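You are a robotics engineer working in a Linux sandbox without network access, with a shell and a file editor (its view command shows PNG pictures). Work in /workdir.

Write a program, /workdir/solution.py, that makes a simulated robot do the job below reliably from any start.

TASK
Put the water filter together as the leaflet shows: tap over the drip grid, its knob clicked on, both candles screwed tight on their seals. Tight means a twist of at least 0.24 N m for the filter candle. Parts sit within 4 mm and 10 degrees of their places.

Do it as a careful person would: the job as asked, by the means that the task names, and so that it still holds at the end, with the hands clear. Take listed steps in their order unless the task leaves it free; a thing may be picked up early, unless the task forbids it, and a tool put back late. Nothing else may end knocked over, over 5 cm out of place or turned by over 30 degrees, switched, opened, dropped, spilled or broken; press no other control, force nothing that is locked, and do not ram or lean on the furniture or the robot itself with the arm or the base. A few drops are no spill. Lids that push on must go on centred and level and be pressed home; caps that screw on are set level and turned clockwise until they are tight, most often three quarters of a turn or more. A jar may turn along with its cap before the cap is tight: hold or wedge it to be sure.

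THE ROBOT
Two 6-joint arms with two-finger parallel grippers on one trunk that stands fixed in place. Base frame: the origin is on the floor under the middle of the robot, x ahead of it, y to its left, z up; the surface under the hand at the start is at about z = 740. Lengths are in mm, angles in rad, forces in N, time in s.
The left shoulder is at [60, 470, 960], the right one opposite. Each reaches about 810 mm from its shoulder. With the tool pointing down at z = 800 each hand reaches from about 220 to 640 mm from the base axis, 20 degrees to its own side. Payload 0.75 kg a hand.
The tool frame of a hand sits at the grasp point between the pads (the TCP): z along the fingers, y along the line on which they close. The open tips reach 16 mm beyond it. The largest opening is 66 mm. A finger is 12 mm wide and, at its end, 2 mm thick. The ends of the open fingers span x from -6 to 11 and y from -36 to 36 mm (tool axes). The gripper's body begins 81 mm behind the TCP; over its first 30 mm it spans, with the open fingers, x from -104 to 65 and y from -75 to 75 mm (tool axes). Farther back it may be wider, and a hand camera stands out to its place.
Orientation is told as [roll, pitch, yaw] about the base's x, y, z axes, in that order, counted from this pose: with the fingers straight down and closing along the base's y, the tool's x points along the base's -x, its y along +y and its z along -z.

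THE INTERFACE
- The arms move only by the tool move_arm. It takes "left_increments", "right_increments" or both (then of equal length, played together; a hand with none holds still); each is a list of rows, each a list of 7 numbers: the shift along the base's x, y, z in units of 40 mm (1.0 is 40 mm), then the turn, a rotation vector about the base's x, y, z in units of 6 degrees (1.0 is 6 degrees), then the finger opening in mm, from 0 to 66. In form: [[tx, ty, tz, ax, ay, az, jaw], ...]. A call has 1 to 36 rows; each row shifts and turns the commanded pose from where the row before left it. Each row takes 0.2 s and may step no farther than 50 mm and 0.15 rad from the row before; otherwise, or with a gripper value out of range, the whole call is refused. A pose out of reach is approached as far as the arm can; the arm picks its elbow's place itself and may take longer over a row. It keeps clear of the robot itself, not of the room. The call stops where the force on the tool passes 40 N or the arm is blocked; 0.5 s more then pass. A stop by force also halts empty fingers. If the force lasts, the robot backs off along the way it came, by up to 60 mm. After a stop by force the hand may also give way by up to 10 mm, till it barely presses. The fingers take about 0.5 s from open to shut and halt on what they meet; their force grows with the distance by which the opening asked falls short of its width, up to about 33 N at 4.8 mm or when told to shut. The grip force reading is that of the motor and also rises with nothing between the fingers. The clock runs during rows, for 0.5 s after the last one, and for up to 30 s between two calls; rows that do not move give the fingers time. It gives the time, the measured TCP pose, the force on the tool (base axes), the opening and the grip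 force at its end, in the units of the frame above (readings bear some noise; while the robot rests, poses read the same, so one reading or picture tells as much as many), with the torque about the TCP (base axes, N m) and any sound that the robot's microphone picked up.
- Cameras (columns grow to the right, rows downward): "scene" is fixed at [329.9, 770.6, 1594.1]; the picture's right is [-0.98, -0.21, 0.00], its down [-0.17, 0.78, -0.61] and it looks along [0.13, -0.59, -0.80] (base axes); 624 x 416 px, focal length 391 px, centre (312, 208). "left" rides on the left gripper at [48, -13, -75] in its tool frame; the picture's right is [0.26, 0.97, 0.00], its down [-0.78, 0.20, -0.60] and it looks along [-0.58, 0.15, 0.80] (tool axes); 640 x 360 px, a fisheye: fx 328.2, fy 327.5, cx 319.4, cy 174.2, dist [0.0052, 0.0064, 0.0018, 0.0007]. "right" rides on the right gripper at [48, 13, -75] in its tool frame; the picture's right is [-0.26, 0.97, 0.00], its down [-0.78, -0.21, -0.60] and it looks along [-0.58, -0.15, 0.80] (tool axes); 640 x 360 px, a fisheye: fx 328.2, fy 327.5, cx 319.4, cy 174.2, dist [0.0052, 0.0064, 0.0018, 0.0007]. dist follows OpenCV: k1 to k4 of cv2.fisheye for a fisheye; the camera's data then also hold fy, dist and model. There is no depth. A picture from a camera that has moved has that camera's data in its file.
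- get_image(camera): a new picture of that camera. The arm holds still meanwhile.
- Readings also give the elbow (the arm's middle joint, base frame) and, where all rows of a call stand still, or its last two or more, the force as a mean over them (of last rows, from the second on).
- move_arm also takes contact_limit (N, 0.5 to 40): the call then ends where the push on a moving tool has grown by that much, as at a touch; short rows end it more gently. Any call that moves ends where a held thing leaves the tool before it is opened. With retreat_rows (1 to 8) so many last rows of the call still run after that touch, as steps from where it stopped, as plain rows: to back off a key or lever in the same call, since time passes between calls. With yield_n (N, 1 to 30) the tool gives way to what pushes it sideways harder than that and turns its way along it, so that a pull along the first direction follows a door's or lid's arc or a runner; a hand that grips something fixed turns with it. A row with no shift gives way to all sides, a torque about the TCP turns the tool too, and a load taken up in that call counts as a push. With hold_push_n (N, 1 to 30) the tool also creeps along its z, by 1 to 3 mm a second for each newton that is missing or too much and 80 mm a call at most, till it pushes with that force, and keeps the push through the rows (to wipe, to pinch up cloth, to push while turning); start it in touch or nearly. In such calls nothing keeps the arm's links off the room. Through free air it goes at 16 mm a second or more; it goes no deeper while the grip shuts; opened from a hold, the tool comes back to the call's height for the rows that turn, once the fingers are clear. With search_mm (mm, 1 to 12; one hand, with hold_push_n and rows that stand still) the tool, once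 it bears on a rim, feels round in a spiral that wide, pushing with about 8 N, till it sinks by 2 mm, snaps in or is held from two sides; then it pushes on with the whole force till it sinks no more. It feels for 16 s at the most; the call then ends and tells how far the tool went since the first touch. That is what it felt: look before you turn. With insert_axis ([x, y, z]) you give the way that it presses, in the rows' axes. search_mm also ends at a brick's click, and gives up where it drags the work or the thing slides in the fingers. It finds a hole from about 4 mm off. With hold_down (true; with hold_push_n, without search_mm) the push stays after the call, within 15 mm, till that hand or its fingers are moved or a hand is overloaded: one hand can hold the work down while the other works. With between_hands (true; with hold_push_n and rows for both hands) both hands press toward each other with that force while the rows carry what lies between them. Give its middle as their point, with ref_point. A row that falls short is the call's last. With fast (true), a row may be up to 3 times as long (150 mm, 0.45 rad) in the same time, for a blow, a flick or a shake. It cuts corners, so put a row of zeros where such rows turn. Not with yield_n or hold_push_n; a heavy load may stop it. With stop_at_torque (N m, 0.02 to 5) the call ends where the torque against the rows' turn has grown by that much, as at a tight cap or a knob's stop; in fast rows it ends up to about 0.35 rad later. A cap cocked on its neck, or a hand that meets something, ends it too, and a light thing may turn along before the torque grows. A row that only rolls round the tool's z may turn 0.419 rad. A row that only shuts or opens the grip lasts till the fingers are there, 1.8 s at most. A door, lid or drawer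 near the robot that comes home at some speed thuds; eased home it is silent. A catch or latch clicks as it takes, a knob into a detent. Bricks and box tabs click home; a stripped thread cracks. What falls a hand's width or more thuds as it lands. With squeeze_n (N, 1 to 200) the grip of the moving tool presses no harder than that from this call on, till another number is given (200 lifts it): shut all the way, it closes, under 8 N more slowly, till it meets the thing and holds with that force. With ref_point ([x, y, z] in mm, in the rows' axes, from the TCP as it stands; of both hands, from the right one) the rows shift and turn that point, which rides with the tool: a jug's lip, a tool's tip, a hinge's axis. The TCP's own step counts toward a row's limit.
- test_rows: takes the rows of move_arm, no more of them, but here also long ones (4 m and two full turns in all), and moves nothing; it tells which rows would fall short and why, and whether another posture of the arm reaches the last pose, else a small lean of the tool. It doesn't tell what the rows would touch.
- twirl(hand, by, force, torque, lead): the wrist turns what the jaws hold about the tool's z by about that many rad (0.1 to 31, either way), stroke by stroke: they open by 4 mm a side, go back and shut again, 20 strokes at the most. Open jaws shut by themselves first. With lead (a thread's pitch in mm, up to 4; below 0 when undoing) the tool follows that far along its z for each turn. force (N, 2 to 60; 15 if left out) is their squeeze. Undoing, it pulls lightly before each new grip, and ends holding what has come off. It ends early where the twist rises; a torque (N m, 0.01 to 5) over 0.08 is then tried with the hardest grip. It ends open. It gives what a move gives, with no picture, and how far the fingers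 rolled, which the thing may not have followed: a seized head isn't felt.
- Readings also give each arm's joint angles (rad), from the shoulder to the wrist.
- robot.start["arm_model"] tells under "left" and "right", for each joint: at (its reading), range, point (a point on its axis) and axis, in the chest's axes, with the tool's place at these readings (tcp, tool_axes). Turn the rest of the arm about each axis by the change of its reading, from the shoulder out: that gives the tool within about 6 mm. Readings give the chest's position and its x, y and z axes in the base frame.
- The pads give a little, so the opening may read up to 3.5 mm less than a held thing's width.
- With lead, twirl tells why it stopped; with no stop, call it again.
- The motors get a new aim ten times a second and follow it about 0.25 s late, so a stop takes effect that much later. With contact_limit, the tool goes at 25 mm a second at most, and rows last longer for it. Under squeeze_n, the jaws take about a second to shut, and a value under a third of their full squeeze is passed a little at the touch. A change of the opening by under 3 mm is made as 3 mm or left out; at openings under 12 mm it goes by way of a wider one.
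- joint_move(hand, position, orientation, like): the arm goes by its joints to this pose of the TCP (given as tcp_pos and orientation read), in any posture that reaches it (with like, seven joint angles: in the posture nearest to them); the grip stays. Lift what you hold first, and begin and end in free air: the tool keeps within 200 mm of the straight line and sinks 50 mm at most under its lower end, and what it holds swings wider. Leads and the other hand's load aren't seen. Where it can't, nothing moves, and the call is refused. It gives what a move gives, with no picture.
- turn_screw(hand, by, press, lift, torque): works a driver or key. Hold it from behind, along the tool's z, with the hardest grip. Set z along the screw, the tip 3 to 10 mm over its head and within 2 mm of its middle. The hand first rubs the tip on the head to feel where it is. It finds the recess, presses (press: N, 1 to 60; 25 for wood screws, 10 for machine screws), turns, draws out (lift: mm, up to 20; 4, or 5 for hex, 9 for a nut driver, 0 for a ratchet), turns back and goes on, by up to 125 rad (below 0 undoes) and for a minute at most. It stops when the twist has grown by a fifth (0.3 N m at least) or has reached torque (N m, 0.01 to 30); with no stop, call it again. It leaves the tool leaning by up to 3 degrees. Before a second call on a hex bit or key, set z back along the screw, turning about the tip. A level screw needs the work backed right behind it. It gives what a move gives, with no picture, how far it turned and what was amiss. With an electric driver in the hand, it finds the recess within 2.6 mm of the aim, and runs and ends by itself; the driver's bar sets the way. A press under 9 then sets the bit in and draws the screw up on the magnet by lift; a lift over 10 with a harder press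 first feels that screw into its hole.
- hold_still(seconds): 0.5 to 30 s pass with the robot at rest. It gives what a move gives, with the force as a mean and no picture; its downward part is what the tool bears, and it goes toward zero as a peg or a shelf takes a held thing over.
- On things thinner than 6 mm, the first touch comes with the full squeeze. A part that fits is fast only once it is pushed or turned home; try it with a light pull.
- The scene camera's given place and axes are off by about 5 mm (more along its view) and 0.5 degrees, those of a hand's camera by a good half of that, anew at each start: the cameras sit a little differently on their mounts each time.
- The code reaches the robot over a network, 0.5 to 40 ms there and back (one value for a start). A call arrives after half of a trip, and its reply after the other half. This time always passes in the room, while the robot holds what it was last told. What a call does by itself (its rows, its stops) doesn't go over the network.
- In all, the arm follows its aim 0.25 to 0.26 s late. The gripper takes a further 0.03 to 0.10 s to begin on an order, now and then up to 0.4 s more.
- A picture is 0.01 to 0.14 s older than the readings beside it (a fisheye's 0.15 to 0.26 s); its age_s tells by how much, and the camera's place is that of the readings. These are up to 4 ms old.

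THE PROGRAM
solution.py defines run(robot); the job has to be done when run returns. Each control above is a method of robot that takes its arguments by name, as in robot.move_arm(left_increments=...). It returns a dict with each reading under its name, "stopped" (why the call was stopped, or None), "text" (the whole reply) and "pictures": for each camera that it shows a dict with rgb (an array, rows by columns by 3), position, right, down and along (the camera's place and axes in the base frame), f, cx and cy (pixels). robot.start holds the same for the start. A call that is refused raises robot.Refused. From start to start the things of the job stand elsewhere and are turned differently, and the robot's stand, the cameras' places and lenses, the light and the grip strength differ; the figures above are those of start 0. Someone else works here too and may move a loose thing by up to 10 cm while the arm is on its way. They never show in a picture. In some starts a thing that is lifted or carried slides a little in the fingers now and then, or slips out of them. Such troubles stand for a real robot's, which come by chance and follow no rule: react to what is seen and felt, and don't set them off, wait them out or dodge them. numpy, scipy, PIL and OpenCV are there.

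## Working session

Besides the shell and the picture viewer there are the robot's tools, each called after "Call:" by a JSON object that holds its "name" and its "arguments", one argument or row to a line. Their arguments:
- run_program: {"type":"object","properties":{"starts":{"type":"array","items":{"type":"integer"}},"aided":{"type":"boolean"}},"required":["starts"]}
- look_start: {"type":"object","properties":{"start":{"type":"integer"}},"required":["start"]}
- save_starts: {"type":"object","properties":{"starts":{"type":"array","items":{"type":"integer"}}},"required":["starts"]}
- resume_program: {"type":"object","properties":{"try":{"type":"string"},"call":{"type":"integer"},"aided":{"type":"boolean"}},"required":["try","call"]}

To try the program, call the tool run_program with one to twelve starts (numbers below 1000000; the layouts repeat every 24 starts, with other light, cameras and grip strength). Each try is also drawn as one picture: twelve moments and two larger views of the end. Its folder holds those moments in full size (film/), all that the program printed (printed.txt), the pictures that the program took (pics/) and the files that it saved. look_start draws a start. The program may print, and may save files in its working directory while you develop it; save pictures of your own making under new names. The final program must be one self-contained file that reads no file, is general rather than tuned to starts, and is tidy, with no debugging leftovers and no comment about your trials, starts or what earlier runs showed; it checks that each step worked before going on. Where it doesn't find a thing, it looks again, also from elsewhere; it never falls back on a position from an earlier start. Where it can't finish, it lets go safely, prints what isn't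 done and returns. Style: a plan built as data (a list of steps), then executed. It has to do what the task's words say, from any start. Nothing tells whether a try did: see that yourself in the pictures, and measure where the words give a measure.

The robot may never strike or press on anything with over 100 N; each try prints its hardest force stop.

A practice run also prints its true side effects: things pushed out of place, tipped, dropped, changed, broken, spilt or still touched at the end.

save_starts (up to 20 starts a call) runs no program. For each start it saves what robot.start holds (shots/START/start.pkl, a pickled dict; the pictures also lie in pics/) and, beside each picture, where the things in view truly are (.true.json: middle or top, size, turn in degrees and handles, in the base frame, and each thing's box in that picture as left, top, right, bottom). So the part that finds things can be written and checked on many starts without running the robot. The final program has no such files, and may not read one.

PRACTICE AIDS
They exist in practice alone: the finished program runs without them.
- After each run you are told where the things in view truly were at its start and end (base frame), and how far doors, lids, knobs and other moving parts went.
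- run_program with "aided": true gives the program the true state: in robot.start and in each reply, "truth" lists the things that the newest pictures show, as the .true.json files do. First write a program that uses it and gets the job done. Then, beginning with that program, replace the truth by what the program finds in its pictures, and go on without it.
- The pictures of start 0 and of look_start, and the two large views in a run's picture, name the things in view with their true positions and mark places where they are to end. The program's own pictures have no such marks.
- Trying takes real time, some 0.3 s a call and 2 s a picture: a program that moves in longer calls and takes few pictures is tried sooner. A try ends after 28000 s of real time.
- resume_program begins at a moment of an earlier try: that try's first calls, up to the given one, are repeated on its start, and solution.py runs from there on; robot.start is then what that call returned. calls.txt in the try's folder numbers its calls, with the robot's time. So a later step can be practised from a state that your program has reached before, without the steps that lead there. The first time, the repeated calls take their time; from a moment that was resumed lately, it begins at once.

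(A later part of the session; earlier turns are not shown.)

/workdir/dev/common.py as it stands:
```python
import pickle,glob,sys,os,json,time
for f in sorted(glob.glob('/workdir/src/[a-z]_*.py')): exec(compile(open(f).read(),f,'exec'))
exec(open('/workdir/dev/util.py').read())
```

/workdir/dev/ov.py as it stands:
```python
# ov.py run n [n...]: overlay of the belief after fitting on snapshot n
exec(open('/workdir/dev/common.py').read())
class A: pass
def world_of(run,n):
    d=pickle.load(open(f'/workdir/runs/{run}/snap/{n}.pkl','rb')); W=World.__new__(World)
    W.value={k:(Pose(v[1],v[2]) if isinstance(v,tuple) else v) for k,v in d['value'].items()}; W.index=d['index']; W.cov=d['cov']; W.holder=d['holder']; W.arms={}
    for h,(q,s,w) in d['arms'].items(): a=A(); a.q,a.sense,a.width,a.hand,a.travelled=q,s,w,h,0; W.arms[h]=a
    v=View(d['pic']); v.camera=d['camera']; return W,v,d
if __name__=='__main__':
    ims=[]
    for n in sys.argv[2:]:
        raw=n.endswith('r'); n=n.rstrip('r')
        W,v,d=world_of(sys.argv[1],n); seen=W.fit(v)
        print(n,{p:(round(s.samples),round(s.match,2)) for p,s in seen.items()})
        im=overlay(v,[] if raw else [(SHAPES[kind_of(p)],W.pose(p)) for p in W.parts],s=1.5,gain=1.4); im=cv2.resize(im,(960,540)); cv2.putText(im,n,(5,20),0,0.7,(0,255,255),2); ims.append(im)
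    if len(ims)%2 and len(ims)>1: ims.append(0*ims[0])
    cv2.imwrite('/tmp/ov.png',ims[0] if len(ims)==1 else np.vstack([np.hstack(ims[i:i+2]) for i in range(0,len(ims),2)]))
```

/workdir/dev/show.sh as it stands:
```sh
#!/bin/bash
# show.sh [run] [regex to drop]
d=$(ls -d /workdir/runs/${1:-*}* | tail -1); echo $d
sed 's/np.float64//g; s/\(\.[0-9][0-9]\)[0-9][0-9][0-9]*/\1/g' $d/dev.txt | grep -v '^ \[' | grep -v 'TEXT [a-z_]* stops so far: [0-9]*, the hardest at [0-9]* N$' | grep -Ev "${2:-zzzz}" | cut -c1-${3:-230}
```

```bash
cd /workdir; cat src/i_skills.py; cat src/b_shapes.py
```

```text
# ---------------------------------------------------------------- handling the parts

STAND_DRAG = 1.5
TUCKING_GAP = 23.0


def press(force):
    return np.r_[-force * UP, 0, 0, 0]


def pinched(kind, in_tool):
    """A part's pose in the tool once the pads have centred and squared it."""
    pinch = PINCHES[kind]
    point = in_tool.out([0, 0, pinch.height])
    point[1] -= np.sign(point[1]) * pinch.radius
    axis = in_tool.R[:, 2]
    square = turn(np.cross(axis, unit(axis * [1, 0, 1])))
    return Pose(square @ (in_tool.p - point) + point * [1, 0, 1], square @ in_tool.R)


class Handler(Scout):
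    """Takes parts up and sets them down."""

    def unsettle(self):
        """Allows for the play in the stack after it was touched."""
        for base in self.room.vessels():
            self.world.loosen_together(self.room.stack_on(base), spread(0.7, 0, 0, 0.01))

    def confirm(self, hand, part):
        """Looks whether a part is still where it was."""
        if part in self.room.fitted:
            return self.look(hand)
        view = self.world.take(hand)
        for doubt in (3, 7):
            self.world.loosen_together(self.room.stack_on(part), spread(doubt, 0, 0, 0.03))
            seen = self.look(hand, view).get(part, UNSEEN)
            if seen.samples < 10 or seen.match > 0.3:
                return
        self.doubted.add(part)
        raise Trouble(f"the {part} is not where it was")

    def miss_nothing(self):
        """Makes sure that the loose parts stand where they did, before a hand works low among them."""
        self.look("scene")
        for part, holder in self.world.holder.items():
            if part in self.doubted - self.missed and part in self.room.loose() and not holder:
                self.missed.add(part)
                raise Trouble(f"the {part} is not where it was")

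    def take_hold(self, part, grasp):
        world, hand, kind = self.world, grasp.hand, kind_of(part)
        arm, pinch = self.arms[hand], PINCHES[kind]
        over = pinch.inset + (RADIUS[kind] if toppled(world.pose(part)) else HEIGHT[kind] - pinch.height)
        tool = lambda height: tool_on(kind, world.pose(part), grasp).up(height)
        arm.jaw = gap_for(kind)
        self.travel(hand, drawn_in(hand, tool(over + 25)))
        self.confirm(hand, part)
        if part not in self.room.fitted:
            self.miss_nothing()
        self.slide(hand, tool(over + 5))
        self.settle(hand, tool(over + 5), 1.5, tries=2)
        self.slide(hand, tool(0), step=7)
        self.settle(hand, tool(0), 1.3, tries=3)
        arm.grip(0, squeeze_n=pinch.squeeze)
        if not self.grips(hand, part):
            raise Trouble(f"the {hand} hand has missed the {part}")

    def grips(self, hand, part):
        width = self.arms[hand].width
        return width > 1.2 and abs(width - PINCHES[kind_of(part)].width) < 4.5

    def pick(self, part, grasp):
        world, hand, kind = self.world, grasp.hand, kind_of(part)
        self.take_hold(part, grasp)
        if world.pose(part).p[2] < TABLE + 3:
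            self.room.came_from[part] = world.pose(part).p
        world.hold(part, hand, pinched(kind, world.pose(hand).inv() @ world.pose(part)))
        self.bear(hand, PINCHES[kind].weight)
        self.slide(hand, drawn_in(hand, world.pose(hand).up(22)), step=8, learn=0.3)
        self.see_held(hand, 1.0)

    def see_held(self, hand, doubt):
        """Measures how a part lies in the fingers."""
        part, view = self.world.held_by(hand), self.world.take(hand)
        swing = 0.04 if PINCHES[kind_of(part)].radius else 0.012
        for scale in (doubt, 4.0) if self.grips(hand, part) else ():
            self.world.loosen(part, np.diag(np.square(scale * np.array([1.5, 0.3, 1.5, swing / 2, swing, swing]))))
            if self.look(hand, view).get(part, UNSEEN).match > 0.28:
                return
        raise Trouble(f"the {part} does not sit well in the {hand} hand")

    def tool_for(self, part, pose):
        return pose @ self.world.value[part].inv()

    def let_go(self, hand):
        world, arm, part = self.world, self.arms[hand], self.world.held_by(hand)
        arm.load = np.zeros(6)
        arm.relax(loose_for(kind_of(part)) if part else min(66.0, arm.width + 10))
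        if part:
            world.put(part, world.pose(part), spread(1.5, 2.5, 0.02, 0.04), on=hand)

    def back_off(self, hand, height=45.0):
        self.slide(hand, drawn_in(hand, self.world.pose(hand).up(height)), step=10, learn=0.3)

    def set_down(self, part, target, wary=True):
        """Stands a held part on the table; if wary, only where nothing is seen or felt to be amiss."""
        world, hand = self.world, self.world.holder[part]
        self.travel(hand, drawn_in(hand, self.tool_for(part, target).up(18)))
        if wary:
            self.see_held(hand, 1.0)
            self.miss_nothing()
        self.slide(hand, self.tool_for(part, target), step=5, learn=0, wrench=press(1.5))
        standing = world.pose(part)
        if wary and standing.p[2] > target.p[2] + 5 + RADIUS[kind_of(part)] / 25:
            raise Trouble(f"something is in the way of the {part}")
        self.let_go(hand)
        world.put_down(part, standing, 3)
        self.back_off(hand)
        self.confirm(hand, part)

    def carry(self, part, move):
        self.pick(part, move.grasp)
        self.set_down(part, move.target)

    def right(self, part):
        """Stands a part up if it leans or has toppled; if its foot points the wrong way, it is first turned round."""
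        for _ in range(3):
            pose, space = self.world.pose(part), self.space
            if toppled(pose):
                grasp = space.grasp_of_toppled(part, pose, RIGHTING_SLANTS) or space.grasp_of_toppled(part, pose, TURNING_SLANTS)
            elif leans(pose):
                grasp = space.best_move(part, pose, pose).grasp
            else:
                return
            if not grasp:
                raise Trouble(f"the {part} lies where it cannot be taken")
            self.use(grasp.hand)
            self.pick(part, grasp)
            self.set_down(part, self.room.spare_place(part))

    def offer(self, part, facing):
        """Brings a held part to just above its seat."""
        world, hand, entry = self.world, self.world.holder[part], SEATS[part].entry
        above = lambda height: self.tool_for(part, Pose(self.seat_of(part), facing).up(entry + height))
        self.travel(hand, drawn_in(hand, above(20)))
        self.see_held(hand, 1.0)
        if SEATS[part].on == "stand" and "stand" in self.doubted:
            if self.look("scene").get("stand", UNSEEN).match < 0.3:
                raise Trouble("the stand is not where it was")
            self.doubted.discard("stand")
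        self.slide(hand, above(6), step=7)
        self.see_held(hand, 0.2)
        self.settle(hand, above(4), 0.7, world.value[part].p)

    def lower(self, part, facing):
        """Lets a held part down into its seat; a close fit goes down in small circles, so that it finds its way in."""
        world, hand, seat = self.world, self.world.holder[part], SEATS[part]
        goal = self.tool_for(part, Pose(self.seat_of(part), facing).up(seat.drop))
        if seat.stir:
            helix = [goal.moved(seat.stir * min(3, k + 1, 25 - k) / 3 * level(k * np.pi / 4))
                     .up(np.interp(k, [0, 19], [seat.entry - seat.drop + 1, -2])) for k in range(26)]
            self.follow(hand, [world.readings_for(hand, tool) for tool in helix], wrench=press(seat.push))
        else:
            self.slide(hand, goal, step=4, learn=0, wrench=press(seat.push))
        self.unsettle()

    def tuck(self, part, hand):
        """Pushes a ring down its stud with the fingertips, for it may hang there."""
        tool = self.world.pose(hand)
        tips = lambda height: Pose(self.seat_of(part) + (HEIGHT[kind_of(part)] + height) * UP - tool.R @ [3.5, 0, 16], tool.R)
        self.slide(hand, tips(SEATS[part].entry + 4), step=8)
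        self.arms[hand].grip(TUCKING_GAP)
        self.settle(hand, tips(SEATS[part].entry + 2), 1.2, tries=2)
        self.slide(hand, tips(0), step=4, learn=0, wrench=press(2))

    def push_down(self, hand, force):
        self.slide(hand, self.world.pose(hand), learn=0, wrench=press(force))

    def misfit(self, part):
        """How far a part is beside and above its seat."""
        d = self.world.pose(part).p - self.seat_of(part)
        return np.hypot(d[0], d[1]), d[2]

    def drag(self, grasp, spot):
        """Pulls the stand over the table by its lip, with the grid in its tray."""
        world, hand = self.world, grasp.hand
        self.take_hold("stand", grasp)
        start, stand = world.pose(hand), world.pose("stand")
        way = np.r_[spot[:2] - stand.p[:2], 0]
        self.arms[hand].load = np.r_[STAND_DRAG * unit(way), 0, 0, 0]
        try:
            self.slide(hand, start.moved(way), step=14, learn=0)
        finally:
            self.let_go(hand)
            world.put_down("stand", world.pose(hand) @ start.inv() @ stand, 6)
            self.reckon_grid()
        self.back_off(hand)
        self.look(hand)

    def reckon_grid(self):
        if "grid" in self.room.fitted:
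            self.world.put("grid", Pose(self.seat_of("grid")), spread(1, 0.3, 0.002, 0.01), on="stand")

    def take_rim(self, part, hand, side):
        """Pinches a fitted part's rim, as near the bearing side as there is room."""
        pose, space = self.world.pose(part), self.space
        options = [(cost + 4 * lean ** 2 + 2 * wrap(grasp.bearing - side) ** 2, grasp, tool)
                   for lean in LEANS if lean <= PINCHES[part].lean
                   for cost, grasp, tool in stances(hand, part, pose, lean, 0, 35)]
        for _, grasp, tool in sorted(options, key=lambda o: o[0])[:60]:
            if (space.gap_to_other_arm(hand, [joints_for(hand, tool.up(h)) for h in (0, 40)]) > 0
                    and space.cramp(hand, part, tool, gap_for(part), None) < 3):
                return self.take_hold(part, grasp)
        raise Trouble(f"the {part} cannot be held by its rim")

    def twist(self, part, hand, angle):
        """Turns a fitted vessel in its seat, by its rim, and bears some of its weight meanwhile."""
        world, stack = self.world, self.room.stack_on(part)
        self.use(hand)
        self.take_rim(part, hand, bearing(shoulder_of(hand) - world.pose(part).p))
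        axis, tool = Pose(world.pose(part).p), world.pose(hand)
        turned = lambda a: axis @ Pose(R=about_z(a)) @ axis.inv()
        goal, weight = turned(angle) @ tool, sum(PINCHES[kind_of(p)].weight for p in stack)
        self.slide(hand, goal, step=3, learn=0, wrench=weight * np.r_[0.3 * unit(goal.p - tool.p) + 0.3 * UP, 0, 0, 0])
        done = bearing(axis.into(world.pose(hand).p)) - bearing(axis.into(tool.p))
        for p in stack:
            world.value[p] = turned(wrap(done)) @ world.value[p]
        world.loosen_together(stack, spread(0, 0, 0, 0.03))
        self.let_go(hand)
        self.back_off(hand)
        self.unsettle()
        self.look(hand)


# ---------------------------------------------------------------- the parts' shapes

BLUE, WHITE, GREY, BLACK = (45, 80, 140), (195, 190, 180), (140, 143, 148), (36, 36, 36)
RED, ORANGE, WOOD = (160, 38, 32), (175, 62, 35), (175, 145, 98)
ICE, GLASS, HAZE = (135, 155, 168), (195, 195, 188), (118, 124, 132)

# A solid of revolution. Its profile lists (radius, height, shows as a crease) from the top outward and down.
# A hazy one shows no edges but hides what is behind it; a clear one does neither.
Solid = namedtuple("Solid", "colour profile at look", defaults=((0.0, 0.0), "opaque"))

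TAP, STUD = 128.3, 42.0
STUD_PROFILE = [(0, 41.4, 0), (4.6, 41.4, 0), (7.3, 36, 0), (7.3, 11, 1), (0, 11, 0)]

# A part's frame has its origin in the middle of its foot, and x towards its tray, tap or stud.
SHAPES = {
    "stand": [
        Solid(BLUE, [(0, 59, 0), (91, 59, 1), (91, 70, 1), (94, 70, 1), (94, 1, 1), (0, 1, 0)]),
        Solid(BLUE, [(0, 4.2, 0), (31.3, 4.2, 1), (31.3, 14.2, 1), (34.6, 14.2, 1), (34.6, 1, 1), (0, 1, 0)], (TAP, 0))],
    "grid": [Solid(GREY, [(0, 17, 0), (29.8, 17, 1), (29.8, 1, 1), (0, 1, 0)])],
    "tap tank": [
        Solid(ICE, [(85, 113, 1), (85, 117, 1), (88.4, 117, 1), (88.4, 113, 1), (85, 113, 0)]),
        Solid(WHITE, [(0, 57.5, 0), (3.6, 57.5, 0), (5, 55, 0), (5, 47.2, 0), (12, 47.2, 1), (12, 23.5, 1),
                      (6, 23.5, 0), (6, 6, 1), (0, 6, 0)], (TAP, 0)),
        Solid(WHITE, [(0, 33.2, 0), (3, 33.2, 0), (4.4, 30.6, 0), (4.4, 18, 0), (0, 18, 0)]),
        Solid(ICE, [(0, 4, 0), (85, 4, 0), (85, 113, 0), (88, 113, 0), (88, 0, 0), (0, 0, 0)], look="clear")],
    "knob": [Solid(RED, [(0, 16, 0), (13, 16, 1), (13, 1, 1), (0, 1, 0)])],
    "cage": [Solid(WHITE, [(0, 66.8, 0), (6.9, 66.8, 1), (6.9, 32.6, 0), (29, 32.6, 1), (29, 1, 1), (0, 1, 0)])],
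    "dish": [Solid(BLUE, [(24.3, 0.5, 1), (24.3, 15.8, 1), (28, 15.8, 1), (28, 12.3, 0), (82.6, 12.3, 1), (82.6, 31.2, 1),
                          (89.6, 31.2, 1), (89.6, 7.6, 1), (82.2, 7.6, 0), (82.2, 0.5, 0), (24.3, 0.5, 0)])],
    "cartridge": [Solid(BLACK, [(0, 49, 0), (26.8, 49, 1), (26.8, 43.8, 1), (22.7, 43.8, 0), (22.7, 1, 0), (0, 1, 0)])],
    "candle tank": [
        Solid(GLASS, [(85, 91.3, 1), (85, 95, 1), (88.6, 95, 1), (88.6, 91.3, 1), (85, 91.3, 0)]),
        Solid(BLUE, STUD_PROFILE, (STUD, 0)),
        Solid(BLUE, STUD_PROFILE, (-STUD, 0)),
        Solid(GLASS, [(85, 0, 0), (85, 91, 0), (88, 91, 0), (88, 0, 0), (85, 0, 0)], look="clear"),
        Solid(HAZE, [(0, 10.5, 0), (83, 10.5, 0), (83, 0, 0), (0, 0, 0)], look="hazy")],
    "seal": [Solid(ORANGE, [(8.7, 0.5, 1), (8.7, 9, 1), (16.9, 9, 1), (16.9, 0.5, 1), (8.7, 0.5, 0)])],
    "candle": [
        Solid(WHITE, [(0, 71.1, 0), (14, 71.1, 0), (18, 68.9, 0), (21.2, 65.4, 0), (24.6, 60.2, 0), (24.6, 9.7, 0),
                      (0, 9.7, 0)]),
        Solid(BLUE, [(24.6, 9.7, 1), (27, 9.7, 0), (27, 1, 1), (0, 1, 0)])],
    "lid": [Solid(BLUE, [(0, 44.8, 0), (14, 44.8, 1), (14, 19.3, 1), (88, 13.2, 0), (89.9, 11.6, 0), (89.9, 9.8, 1),
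                         (83.9, 9.8, 0), (83.9, 1, 0), (0, 1, 0)])],
}
RADIUS = {kind: max(c[0] for s in shape for c in s.profile) for kind, shape in SHAPES.items()}
EXTENT = {kind: max(abs(s.at[0]) + c[0] for s in shape for c in s.profile) for kind, shape in SHAPES.items()}
HEIGHT = {kind: max(c[1] for s in shape for c in s.profile) for kind, shape in SHAPES.items()}

FACING_KINDS = [kind for kind, shape in SHAPES.items() if any(any(solid.at) for solid in shape)]

# How a part rests: how far along its axis its bulk is, the height of that point, the tilt of the axis, and how far
# it may seem to reach over other parts.
Lie = namedtuple("Lie", "bulk height tilt overlap", defaults=(12,))
UPRIGHT = Lie(0, 0, 0)
ON_ITS_SIDE = {"candle": Lie(38, 25.6, 1.618), "cartridge": Lie(25, 25.0, 1.475), "cage": Lie(17, 29.0, 1.571)}


def kind_of(part):
    return part.rstrip(" 12")


def toppled(pose):
    return pose.tilt > 1


def leans(pose):
    return 0.04 < pose.tilt <= 1


def lies_after_fall(kind):
    """The other ways than upright in which a part may come to rest: on its side or, if wide, propped on something."""
    radius, half = RADIUS[kind], HEIGHT[kind] / 2
    if radius > 50:
        return [Lie(half, half * np.cos(tilt) + radius * np.sin(tilt), tilt, radius + 31) for tilt in (0.14, 0.35)]
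    return [ON_ITS_SIDE[kind]] if kind in ON_ITS_SIDE else []


def resting(lie, point, R, floor=0.0):
    """The pose of a part with its bulk over this point, tipped from the axes R until it rests this way."""
    R = turn((lie.tilt - Pose(R=R).tilt) * unit(np.cross(UP, R[:, 2]))) @ R
    return Pose([*point[:2], TABLE + floor + lie.height] - lie.bulk * R[:, 2], R)


def hull_points(kind):
    """Points that stake out a part's surface."""
    points = []
    for solid in SHAPES[kind]:
        rz = np.array(solid.profile, float)[:, :2]
        for a, b in zip(rz, rz[1:]):
            for r, z in np.linspace(a, b, int(np.linalg.norm(b - a) / 30) + 1, endpoint=False):
                t = np.linspace(0, 2 * np.pi, int(r / 3) + 1, endpoint=False)
                points.append(np.column_stack([solid.at[0] + r * np.cos(t), solid.at[1] + r * np.sin(t), z + 0 * t]))
    points = np.vstack(points)
    return points[np.unique(np.round(points / 9), axis=0, return_index=True)[1]]


def distance_to(kind, points):
    """Signed distance from points in a part's frame to its surface."""
    best = np.full(len(points), np.inf)
    for solid in SHAPES[kind]:
        a = np.array(solid.profile, float)[:, :2]
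        run = np.roll(a, -1, 0) - a
        d = np.column_stack([np.hypot(*(points[:, :2] - solid.at).T) + 1e-6, points[:, 2]])[:, None] - a
        t = np.clip((d * run).sum(2) / ((run * run).sum(1) + 1e-9), 0, 1)
        crossed = ((d[..., 1] < 0) != (d[..., 1] < run[:, 1])) & (d[..., 0] < d[..., 1] * run[:, 0] / (run[:, 1] + 1e-9))
        gap = np.linalg.norm(d - t[..., None] * run, axis=2).min(1)
        best = np.minimum(best, np.where(crossed.sum(1) % 2, -gap, gap))
    return best
```

```bash
cd /workdir; dev/show.sh 041_start3007 | tail -70; ls runs/041_start3007 | head -30; cat dev/ly.py; cat dev/r.py
```

```text
1755 #541   mv l 12 [490 398 998] err [-0.9 -0.  -0.7] [ 1 -2  5 -2 -2  4] F [-2  2 -1] w 66.0  
1757 #542   look194 left [0. 0. 0.] [0. 0. 0.] 
1758 #543   look195 s [0. 0. 0.] [0. 0. 0.] stand:65/0.59/a11 m0.0 e0.2,1.3,1.3 y0.3; candle tank:13/0.36 m0.0 e0.3,1.8,0.8; grid:11/0.70 m0.0 e-0.5,0.5,0.8; tap tank:3/0.37 m0.0 e0.4,0.8,0.9 y0.5
1760 #543 SEARCH 0 6 2s ['seal'] 
1763 #544   mv l 13 [246 506 995] err [-0.2  0.3  0.6] [ 2 -5  1 -4 -2  1] F [-2  0  0] w 66.0  
1765 #545   look196 left [0. 0. 0.] [0. 0. 0.] 
1768 #546   look197 s [-0.  0.  0.] [ 0. -0.  0.] candle tank:109/0.50/a12 m0.0 e0.3,1.8,0.8; dish:68/0.67 m0.0 e-0.0,1.5,0.8; stand:63/0.53 m0.0 e0.2,1.3,1.3 y0.3; tap tank:26/0.43 m0.0 e0.4,0.8,0.9 y0.5; cage:21/0.60 m0.0 e0.3,2
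1769 #546 SEARCH 0 7 2s ['seal'] seal 0.50 [ 247. -335.] -0.00 a0 tilt 0.00
1769 #546 STUDY candle tank right
1773 #547   mv l 11 [ 211  700 1011] err [ 0.2  1.6 -1.9] [-2 12 -5 -1  2 -5] F [2 6 1] w 66.0  
1775 #549   mv r 14 [ 309 -179 1151] err [1.3 0.5 0.2] [-2  6 -8  0  4 -1] F [-2 -3 -4] w 66.0  
1778 #550   look198 right [ 0. -0. -0.] [-0.  0. -0.] candle tank:351/0.73/a43 m0.0 e0.3,1.8,0.8; dish:118/0.74 m0.0 e-0.0,1.5,0.8
1778 #550 INSERT seal 1
1779 #550 PICK seal 1 Grasp(hand='right', bearing=5.49, side=1, lean=0)
1783 #551   mv r 25 [ 247 -329  790] err [-3.1 -1.7 -0.8] [ 2 -3  9  1 -2  0] F [-2 -1 -3] w 52.0  
1785 #552   look199 right [ 0.  -0.3  0.1] [ 0.  0. -4.] seal 1:132/0.08 m0.0 e-161.2,96.5,-13.5 t0.0/7; stand:39/0.76 m0.0 e0.2,1.3,1.3 y0.3
1786 #552   look200 right [-0.1 -0.   0. ] [ 0. -0. -0.] seal 1:132/0.09 m0.0 e-161.2,96.5,-13.5 t0.0/7; stand:39/0.78 m0.0 e0.2,1.3,1.3 y0.3
1786 #552 PRINT Trouble in 'put a seal on the first stud': the seal 1 is not where it was
1786 #552 EMPTY_HANDS
1791 #556   mv r 9 [ 245 -330  860] err [1.6 1.2 0.2] [ 1  3 -4 -1 -4 -3] F [ 3  4 -1] w 62.0  
1794 #557   mv r 20 [ 328 -470 1010] err [ 0.4  0.1 -0.9] [ 2  3  0 -2 -2  5] F [ 0 -1 -3] w 62.0  
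1796 #559   look201 s [-0. -0.  0.] [ 0. -0.  0.] candle tank:109/0.50/a12 m0.0 e0.3,1.8,0.8; stand:93/0.56/a11 m0.0 e0.2,1.3,1.3 y0.3; dish:68/0.65 m0.0 e-0.0,1.4,0.8; tap tank:29/0.43 m0.0 e0.4,0.8,0.9 y0.5; cage:21/0.60 m0.0 e0
1796 #559 SEEK ['seal 1']
1796 #559    TRUE rubber seal [322.0, 82.0, 744.0] 78.0 0 [740.0, 749.0]
1796 #559    TRUE rubber seal [408.0, -431.0, 758.0] 64.0 7 [752.0, 765.0]
1799 #560   mv r 12 [ 119 -376  992] err [ 0.  -0.1  0.5] [-1 -3  0  0  0  1] F [1 0 0] w 66.0  
1802 #561   look202 right [-0.1  0.1  0.1] [0. 2. 0.] stand:244/0.46/a28 m0.0 e0.2,1.3,1.3 y0.3; dish:96/0.75 m0.0 e-0.0,1.4,0.8; cage:56/0.23 m0.0 e0.3,2.0,0.4; tap tank:55/0.28/a12 m0.0 e0.4,0.8,0.9 y0.4; grid:31/0.76 m0.1 e-0.5
1805 #562   look203 s [-0.  0.  0.] [ 0. -0.  0.] candle tank:109/0.51/a13 m0.0 e0.3,1.8,0.8; stand:93/0.56/a12 m0.0 e0.2,1.3,1.3 y0.3; dish:68/0.66 m0.0 e-0.0,1.4,0.8; tap tank:30/0.41 m0.0 e0.4,0.8,0.9 y0.4; cage:21/0.59 m0.0 e0
1806 #562 SEARCH 0 2 1s ['seal'] 
1809 #563   mv r 12 [ 328 -470 1010] err [ 0.5  0.3 -0.4] [-1  4 -2  3  2 -8] F [ 0  0 -2] w 66.0  
1813 #565   mv l 17 [249 294 996] err [-0.1  0.4  1.2] [ 0 -7  2 -1 -3 -4] F [-2  2 -2] w 66.0  
1816 #566   look204 left [-0.2  0.  -0.2] [ 1.  1. -0.] stand:66/0.59 m0.0 e0.2,1.3,1.3 y0.3; dish:28/0.73 m0.0 e-0.0,1.4,0.8; tap tank:19/0.32 m0.0 e0.4,0.8,0.9 y0.4
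1818 #567   look205 s [0. 0. 0.] [0. 0. 0.] candle tank:63/0.44 m0.0 e0.3,1.8,0.8; stand:37/0.59 m0.0 e0.2,1.3,1.3 y0.3; dish:27/0.66 m0.0 e-0.0,1.4,0.8; tap tank:10/0.43 m0.0 e0.4,0.8,0.9 y0.4; cage:6/0.68 m0.0 e0.3,2.0,0.4
1820 #567 SEARCH 0 4 1s ['seal'] 
1823 #568   mv l 12 [490 397 998] err [0.8 0.1 0.2] [ 0  5 -8 -1  6  3] F [1 1 0] w 66.0  
1824 #569   look206 left [0. 0. 0.] [0. 0. 0.] 
1826 #570   look207 s [0. 0. 0.] [0. 0. 0.] stand:65/0.59/a12 m0.0 e0.2,1.3,1.3 y0.3; grid:11/0.70 m0.0 e-0.5,0.5,0.8; candle tank:11/0.39 m0.0 e0.3,1.7,0.8; tap tank:3/0.40 m0.0 e0.4,0.8,0.9 y0.4
1829 #570 SEARCH 0 6 2s ['seal'] 
1831 #571   mv l 13 [246 505 995] err [-1.  -0.4 -0.3] [ 4 -3  3 -3  1  8] F [0 1 0] w 66.0  
1833 #572   look208 left [0. 0. 0.] [0. 0. 0.] 
1835 #573   look209 s [-0.  0.  0.] [ 0. -0.  0.] candle tank:109/0.50/a13 m0.0 e0.3,1.7,0.8; dish:68/0.66 m0.0 e-0.0,1.4,0.8; stand:62/0.54 m0.0 e0.2,1.3,1.3 y0.3; tap tank:25/0.43 m0.0 e0.4,0.8,0.9 y0.4; cage:21/0.61 m0.0 e0.3,2
1837 #573 SEARCH 0 7 2s ['seal'] seal 0.50 [ 247. -335.] -0.00 a0 tilt 0.00
1837 #573 STUDY candle tank right
1840 #574   mv l 11 [ 211  700 1011] err [-1.2  0.5 -1.9] [-4  5  2 -2  0 -7] F [-1  0 -4] w 66.0  
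1843 #576   mv r 14 [ 308 -179 1151] err [ 0.9  0.4 -0.3] [ 0  4 -4 -1  2  2] F [3 3 4] w 66.0  
1846 #577   look210 right [ 0.1 -0.2  0.2] [ 1. -0. -1.] candle tank:350/0.74/a43 m0.0 e0.3,1.7,0.8; dish:119/0.73 m0.0 e-0.0,1.4,0.8
1846 #577 INSERT seal 1
1846 #577 PICK seal 1 Grasp(hand='right', bearing=5.49, side=1, lean=0)
1850 #578   mv r 24 [ 247 -329  790] err [-1.5 -1.9 -0.3] [-3 -3  7  1 -1 -1] F [-2 -4 -3] w 52.0  
1852 #579   look211 right [-0.   0.4  0.1] [ 1. -1.  3.] seal 1:132/0.08 m0.0 e-161.2,96.5,-13.5 t0.0/7; stand:39/0.77 m0.0 e0.2,1.3,1.3 y0.3
1853 #579   look212 right [-0.1  0.   0. ] [ 0. -0. -0.] seal 1:132/0.09 m0.0 e-161.2,96.5,-13.5 t0.0/7; stand:39/0.77 m0.0 e0.2,1.3,1.3 y0.3
1853 #579 PRINT Trouble in 'put a seal on the first stud': the seal 1 is not where it was
1853 #579 STAND_DOWN
1853 #579 EMPTY_HANDS
1858 #583   mv r 9 [ 246 -330  861] err [0.9 1.2 0.8] [ 2  0 -3  0  0  4] F [ 0 -1 -3] w 62.0  
1861 #584   mv r 19 [ 328 -471 1010] err [ 0.8 -0.2 -0.5] [ 0  4 -2  0 -1 -4] F [ 3 -2  0] w 62.0  
1861 #585 PRINT Not done from put a seal on the first stud
1863 #586    TRUE filter stand [346.0, -131.0, 776.0] -93.0 0 [740.0, 812.0]
1863 #586    TRUE drip grid [252.0, -126.0, 755.0] 78.0 0 [746.0, 764.0]
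1863 #586    TRUE tap tank [355.0, -132.0, 861.0] -92.0 0 [802.0, 920.0]
1863 #586    TRUE stone cage [381.0, -134.0, 848.0] 84.0 0 [814.0, 882.0]
1863 #586    TRUE middle dish [381.0, -134.0, 928.0] -62.0 0 [912.0, 944.0]
1863 #586    TRUE carbon cartridge [381.0, -134.0, 909.0] 67.0 0 [884.0, 935.0]
1863 #586    TRUE candle tank [381.0, -135.0, 983.0] -93.0 0 [935.0, 1031.0]
1863 #586    TRUE filter lid [437.0, -357.0, 762.0] 105.0 0 [740.0, 785.0]
1863 #586    TRUE rubber seal [322.0, 82.0, 744.0] 78.0 0 [740.0, 749.0]
1863 #586    TRUE rubber seal [408.0, -431.0, 758.0] 64.0 7 [752.0, 765.0]
1863 #586    TRUE tap knob [253.0, -128.0, 859.0] 146.0 0 [850.0, 868.0]
1863 #586    TRUE filter candle [556.0, -256.0, 776.0] 96.0 0 [740.0, 812.0]
1863 #586    TRUE filter candle [642.0, -311.0, 776.0] 91.0 0 [740.0, 812.0]
calls.txt
dev.txt
film
film.png
pics
printed.txt
snap
solution.py
state
src=open('/workdir/dev/ov.py').read().split("if __name__")[0]; exec(src)
run=sys.argv[1]; kind=sys.argv[2]; charts=[]
for n in sys.argv[3:]:
    W,v,d=world_of(run,n); W.fit(v); charts.append(Chart(v))
known=[(kind_of(p),W.pose(p)) for p in W.parts if p!=kind]
print([(t['name'],t['centre'],t['yaw'],t['tilt']) for t in d['truth'] or [] if NAMES.get(t['name'])==kind])
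show=lambda f:'%.2f a%.0f '%(f.score,f.aside)+str(f.pose.out([0,0,HEIGHT[kind]/2]).round(1))+' yaw %.0f tilt %.2f head %.0f low %.1f'%(np.degrees(f.pose.yaw),f.pose.tilt,np.degrees(bearing(f.pose.R[:,2])),f.pose.p[2]-RADIUS[kind]*np.sin(f.pose.tilt))
_fo=finds_of
def finds_of(charts,kind,lie,*a):
    r=_fo(charts,kind,lie,*a)
    for f in sorted(r,key=lambda f:-f.score)[:2]: print('  lie %.2f'%lie.tilt,show(f))
    return r
t=time.time(); F=search(charts,[kind],known,TABLE_TOP,[kind]); print('t %.0f'%(time.time()-t),[show(f) for f in F])
ims=[cv2.resize(overlay(c.view,[(SHAPES[f.kind],f.pose) for f in F],s=1.5,gain=1.4),(960,540)) for c in charts[:2]]
cv2.imwrite('/tmp/ov.png',np.vstack(ims))
def run(robot):
    go(Job(Rec(robot)))
```

```bash
cd /workdir; grep -n "SEARCH\|PRINT\|SEEK" runs/041_start3007/dev.txt | cut -c1-170 | head -70; cat dev/ov.py
```

```text
5:  13 #3 SEARCH 0 2 8s ['stand', 'dish', 'lid'] stand 0.62 [634.  87.] 3.10 a50 tilt 0.00; dish 0.59 [428. 453.] -0.00 a0 tilt 0.01; lid 0.60 [ 454. -270.] -0.00 a0 tilt
21: 371 #18 SEARCH 0 7 318s  stand 0.63 [623.  80.] 3.11 a228 tilt 0.01; tap tank 0.57 [679. 341.] 3.12 a68 tilt 0.01; dish 0.61 [417. 445.] 0.00 a0 tilt 0.01; candle tan
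140: 679 #126 PRINT Trouble in 'draw the stand within reach of both hands': the right hand was stopped in row 26 (right hand): the held thing left the tool; the commanded
145: 692 #134 SEEK ['seal 1']
151: 701 #137 SEARCH 0 2 1s ['seal'] 
156: 715 #142 SEARCH 0 4 2s ['seal'] 
160: 728 #145 SEARCH 0 6 4s ['seal'] 
164: 738 #148 SEARCH 0 7 2s ['seal'] 
169: 751 #153 SEARCH 0 7 2s ['seal'] 
173: 764 #156 SEARCH 0 7 2s ['seal'] seal 0.45 [ 411. -453.] -0.00 a0 tilt 0.00
483:1377 #390 PRINT Trouble in 'put a seal on the first stud': the seal 1 is not where it was
488:1391 #397 SEEK ['seal 1']
494:1399 #400 SEARCH 0 2 1s ['seal'] 
499:1411 #405 SEARCH 0 4 1s ['seal'] 
503:1419 #408 SEARCH 0 6 2s ['seal'] 
507:1430 #411 SEARCH 0 7 4s ['seal'] seal 0.50 [ 247. -335.] -0.00 a0 tilt 0.00
517:1446 #417 PRINT Trouble in 'put a seal on the first stud': the seal 1 is not where it was
522:1458 #424 SEEK ['seal 1']
527:1468 #427 SEARCH 0 2 2s ['seal'] 
532:1487 #432 SEARCH 0 4 5s ['seal'] 
536:1496 #435 SEARCH 0 6 2s ['seal'] 
540:1506 #438 SEARCH 0 7 2s ['seal'] seal 0.50 [ 247. -335.] -0.00 a0 tilt 0.00
550:1522 #444 PRINT Trouble in 'put a seal on the first stud': the seal 1 is not where it was
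555:1532 #451 SEEK ['seal 1']
561:1541 #454 SEARCH 0 2 1s ['seal'] 
566:1556 #459 SEARCH 0 4 1s ['seal'] 
570:1566 #462 SEARCH 0 6 2s ['seal'] 
574:1575 #465 SEARCH 0 7 1s ['seal'] seal 0.50 [ 247. -335.] -0.00 a0 tilt 0.00
584:1591 #471 PRINT Trouble in 'put a seal on the first stud': the seal 1 is not where it was
589:1600 #478 SEEK ['seal 1']
595:1610 #481 SEARCH 0 2 1s ['seal'] 
600:1623 #486 SEARCH 0 4 1s ['seal'] 
604:1630 #489 SEARCH 0 6 1s ['seal'] 
608:1639 #492 SEARCH 0 7 2s ['seal'] seal 0.50 [ 247. -335.] -0.00 a0 tilt 0.00
618:1653 #498 PRINT Trouble in 'put a seal on the first stud': the seal 1 is not where it was
623:1663 #505 SEEK ['seal 1']
629:1673 #508 SEARCH 0 2 1s ['seal'] 
634:1685 #513 SEARCH 0 4 2s ['seal'] 
638:1692 #516 SEARCH 0 6 1s ['seal'] 
642:1701 #519 SEARCH 0 7 2s ['seal'] seal 0.50 [ 247. -334.] -0.00 a0 tilt 0.00
652:1717 #525 PRINT Trouble in 'put a seal on the first stud': the seal 1 is not where it was
657:1729 #532 SEEK ['seal 1']
663:1739 #535 SEARCH 0 2 1s ['seal'] 
668:1752 #540 SEARCH 0 4 1s ['seal'] 
672:1760 #543 SEARCH 0 6 2s ['seal'] 
676:1769 #546 SEARCH 0 7 2s ['seal'] seal 0.50 [ 247. -335.] -0.00 a0 tilt 0.00
686:1786 #552 PRINT Trouble in 'put a seal on the first stud': the seal 1 is not where it was
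691:1796 #559 SEEK ['seal 1']
697:1806 #562 SEARCH 0 2 1s ['seal'] 
702:1820 #567 SEARCH 0 4 1s ['seal'] 
706:1829 #570 SEARCH 0 6 2s ['seal'] 
710:1837 #573 SEARCH 0 7 2s ['seal'] seal 0.50 [ 247. -335.] -0.00 a0 tilt 0.00
720:1853 #579 PRINT Trouble in 'put a seal on the first stud': the seal 1 is not where it was
725:1861 #585 PRINT Not done from put a seal on the first stud
# ov.py run n [n...]: overlay of the belief after fitting on snapshot n
exec(open('/workdir/dev/common.py').read())
class A: pass
def world_of(run,n):
    d=pickle.load(open(f'/workdir/runs/{run}/snap/{n}.pkl','rb')); W=World.__new__(World)
    W.value={k:(Pose(v[1],v[2]) if isinstance(v,tuple) else v) for k,v in d['value'].items()}; W.index=d['index']; W.cov=d['cov']; W.holder=d['holder']; W.arms={}
    for h,(q,s,w) in d['arms'].items(): a=A(); a.q,a.sense,a.width,a.hand,a.travelled=q,s,w,h,0; W.arms[h]=a
    v=View(d['pic']); v.camera=d['camera']; return W,v,d
if __name__=='__main__':
    ims=[]
    for n in sys.argv[2:]:
        raw=n.endswith('r'); n=n.rstrip('r')
        W,v,d=world_of(sys.argv[1],n); seen=W.fit(v)
        print(n,{p:(round(s.samples),round(s.match,2)) for p,s in seen.items()})
        im=overlay(v,[] if raw else [(SHAPES[kind_of(p)],W.pose(p)) for p in W.parts],s=1.5,gain=1.4); im=cv2.resize(im,(960,540)); cv2.putText(im,n,(5,20),0,0.7,(0,255,255),2); ims.append(im)
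    if len(ims)%2 and len(ims)>1: ims.append(0*ims[0])
    cv2.imwrite('/tmp/ov.png',ims[0] if len(ims)==1 else np.vstack([np.hstack(ims[i:i+2]) for i in range(0,len(ims),2)]))
```

```bash
cd /workdir; OMP_NUM_THREADS=1 python dev/ov.py 041_start3007 202r 203r 209r 211r
```

```text
202 {'stand': (244, np.float64(0.46)), 'dish': (96, np.float64(0.75)), 'lid': (62, np.float64(0.72)), 'cage': (56, np.float64(0.23)), 'tap tank': (55, np.float64(0.28)), 'candle 2': (43, np.float64(0.76)), 'grid': (31, np.float64(0.76)), 'knob': (25, np.float64(0.72)), 'candle 1': (20, np.float64(0.74)), 'seal 2': (18, np.float64(0.64))}
203 {'candle tank': (109, np.float64(0.51)), 'stand': (93, np.float64(0.56)), 'dish': (68, np.float64(0.66)), 'tap tank': (30, np.float64(0.41)), 'seal 2': (22, np.float64(0.63)), 'candle 2': (22, np.float64(0.74)), 'cage': (21, np.float64(0.59)), 'candle 1': (21, np.float64(0.74)), 'knob': (13, np.float64(0.77)), 'grid': (11, np.float64(0.7)), 'lid': (10, np.float64(0.65))}
209 {'candle tank': (109, np.float64(0.5)), 'dish': (68, np.float64(0.66)), 'stand': (62, np.float64(0.54)), 'tap tank': (25, np.float64(0.43)), 'candle 2': (22, np.float64(0.76)), 'cage': (21, np.float64(0.61)), 'candle 1': (21, np.float64(0.74)), 'knob': (13, np.float64(0.77)), 'lid': (10, np.float64(0.64))}
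211 {'seal 1': (132, np.float64(0.08)), 'lid': (70, np.float64(0.56)), 'stand': (39, np.float64(0.77))}
```

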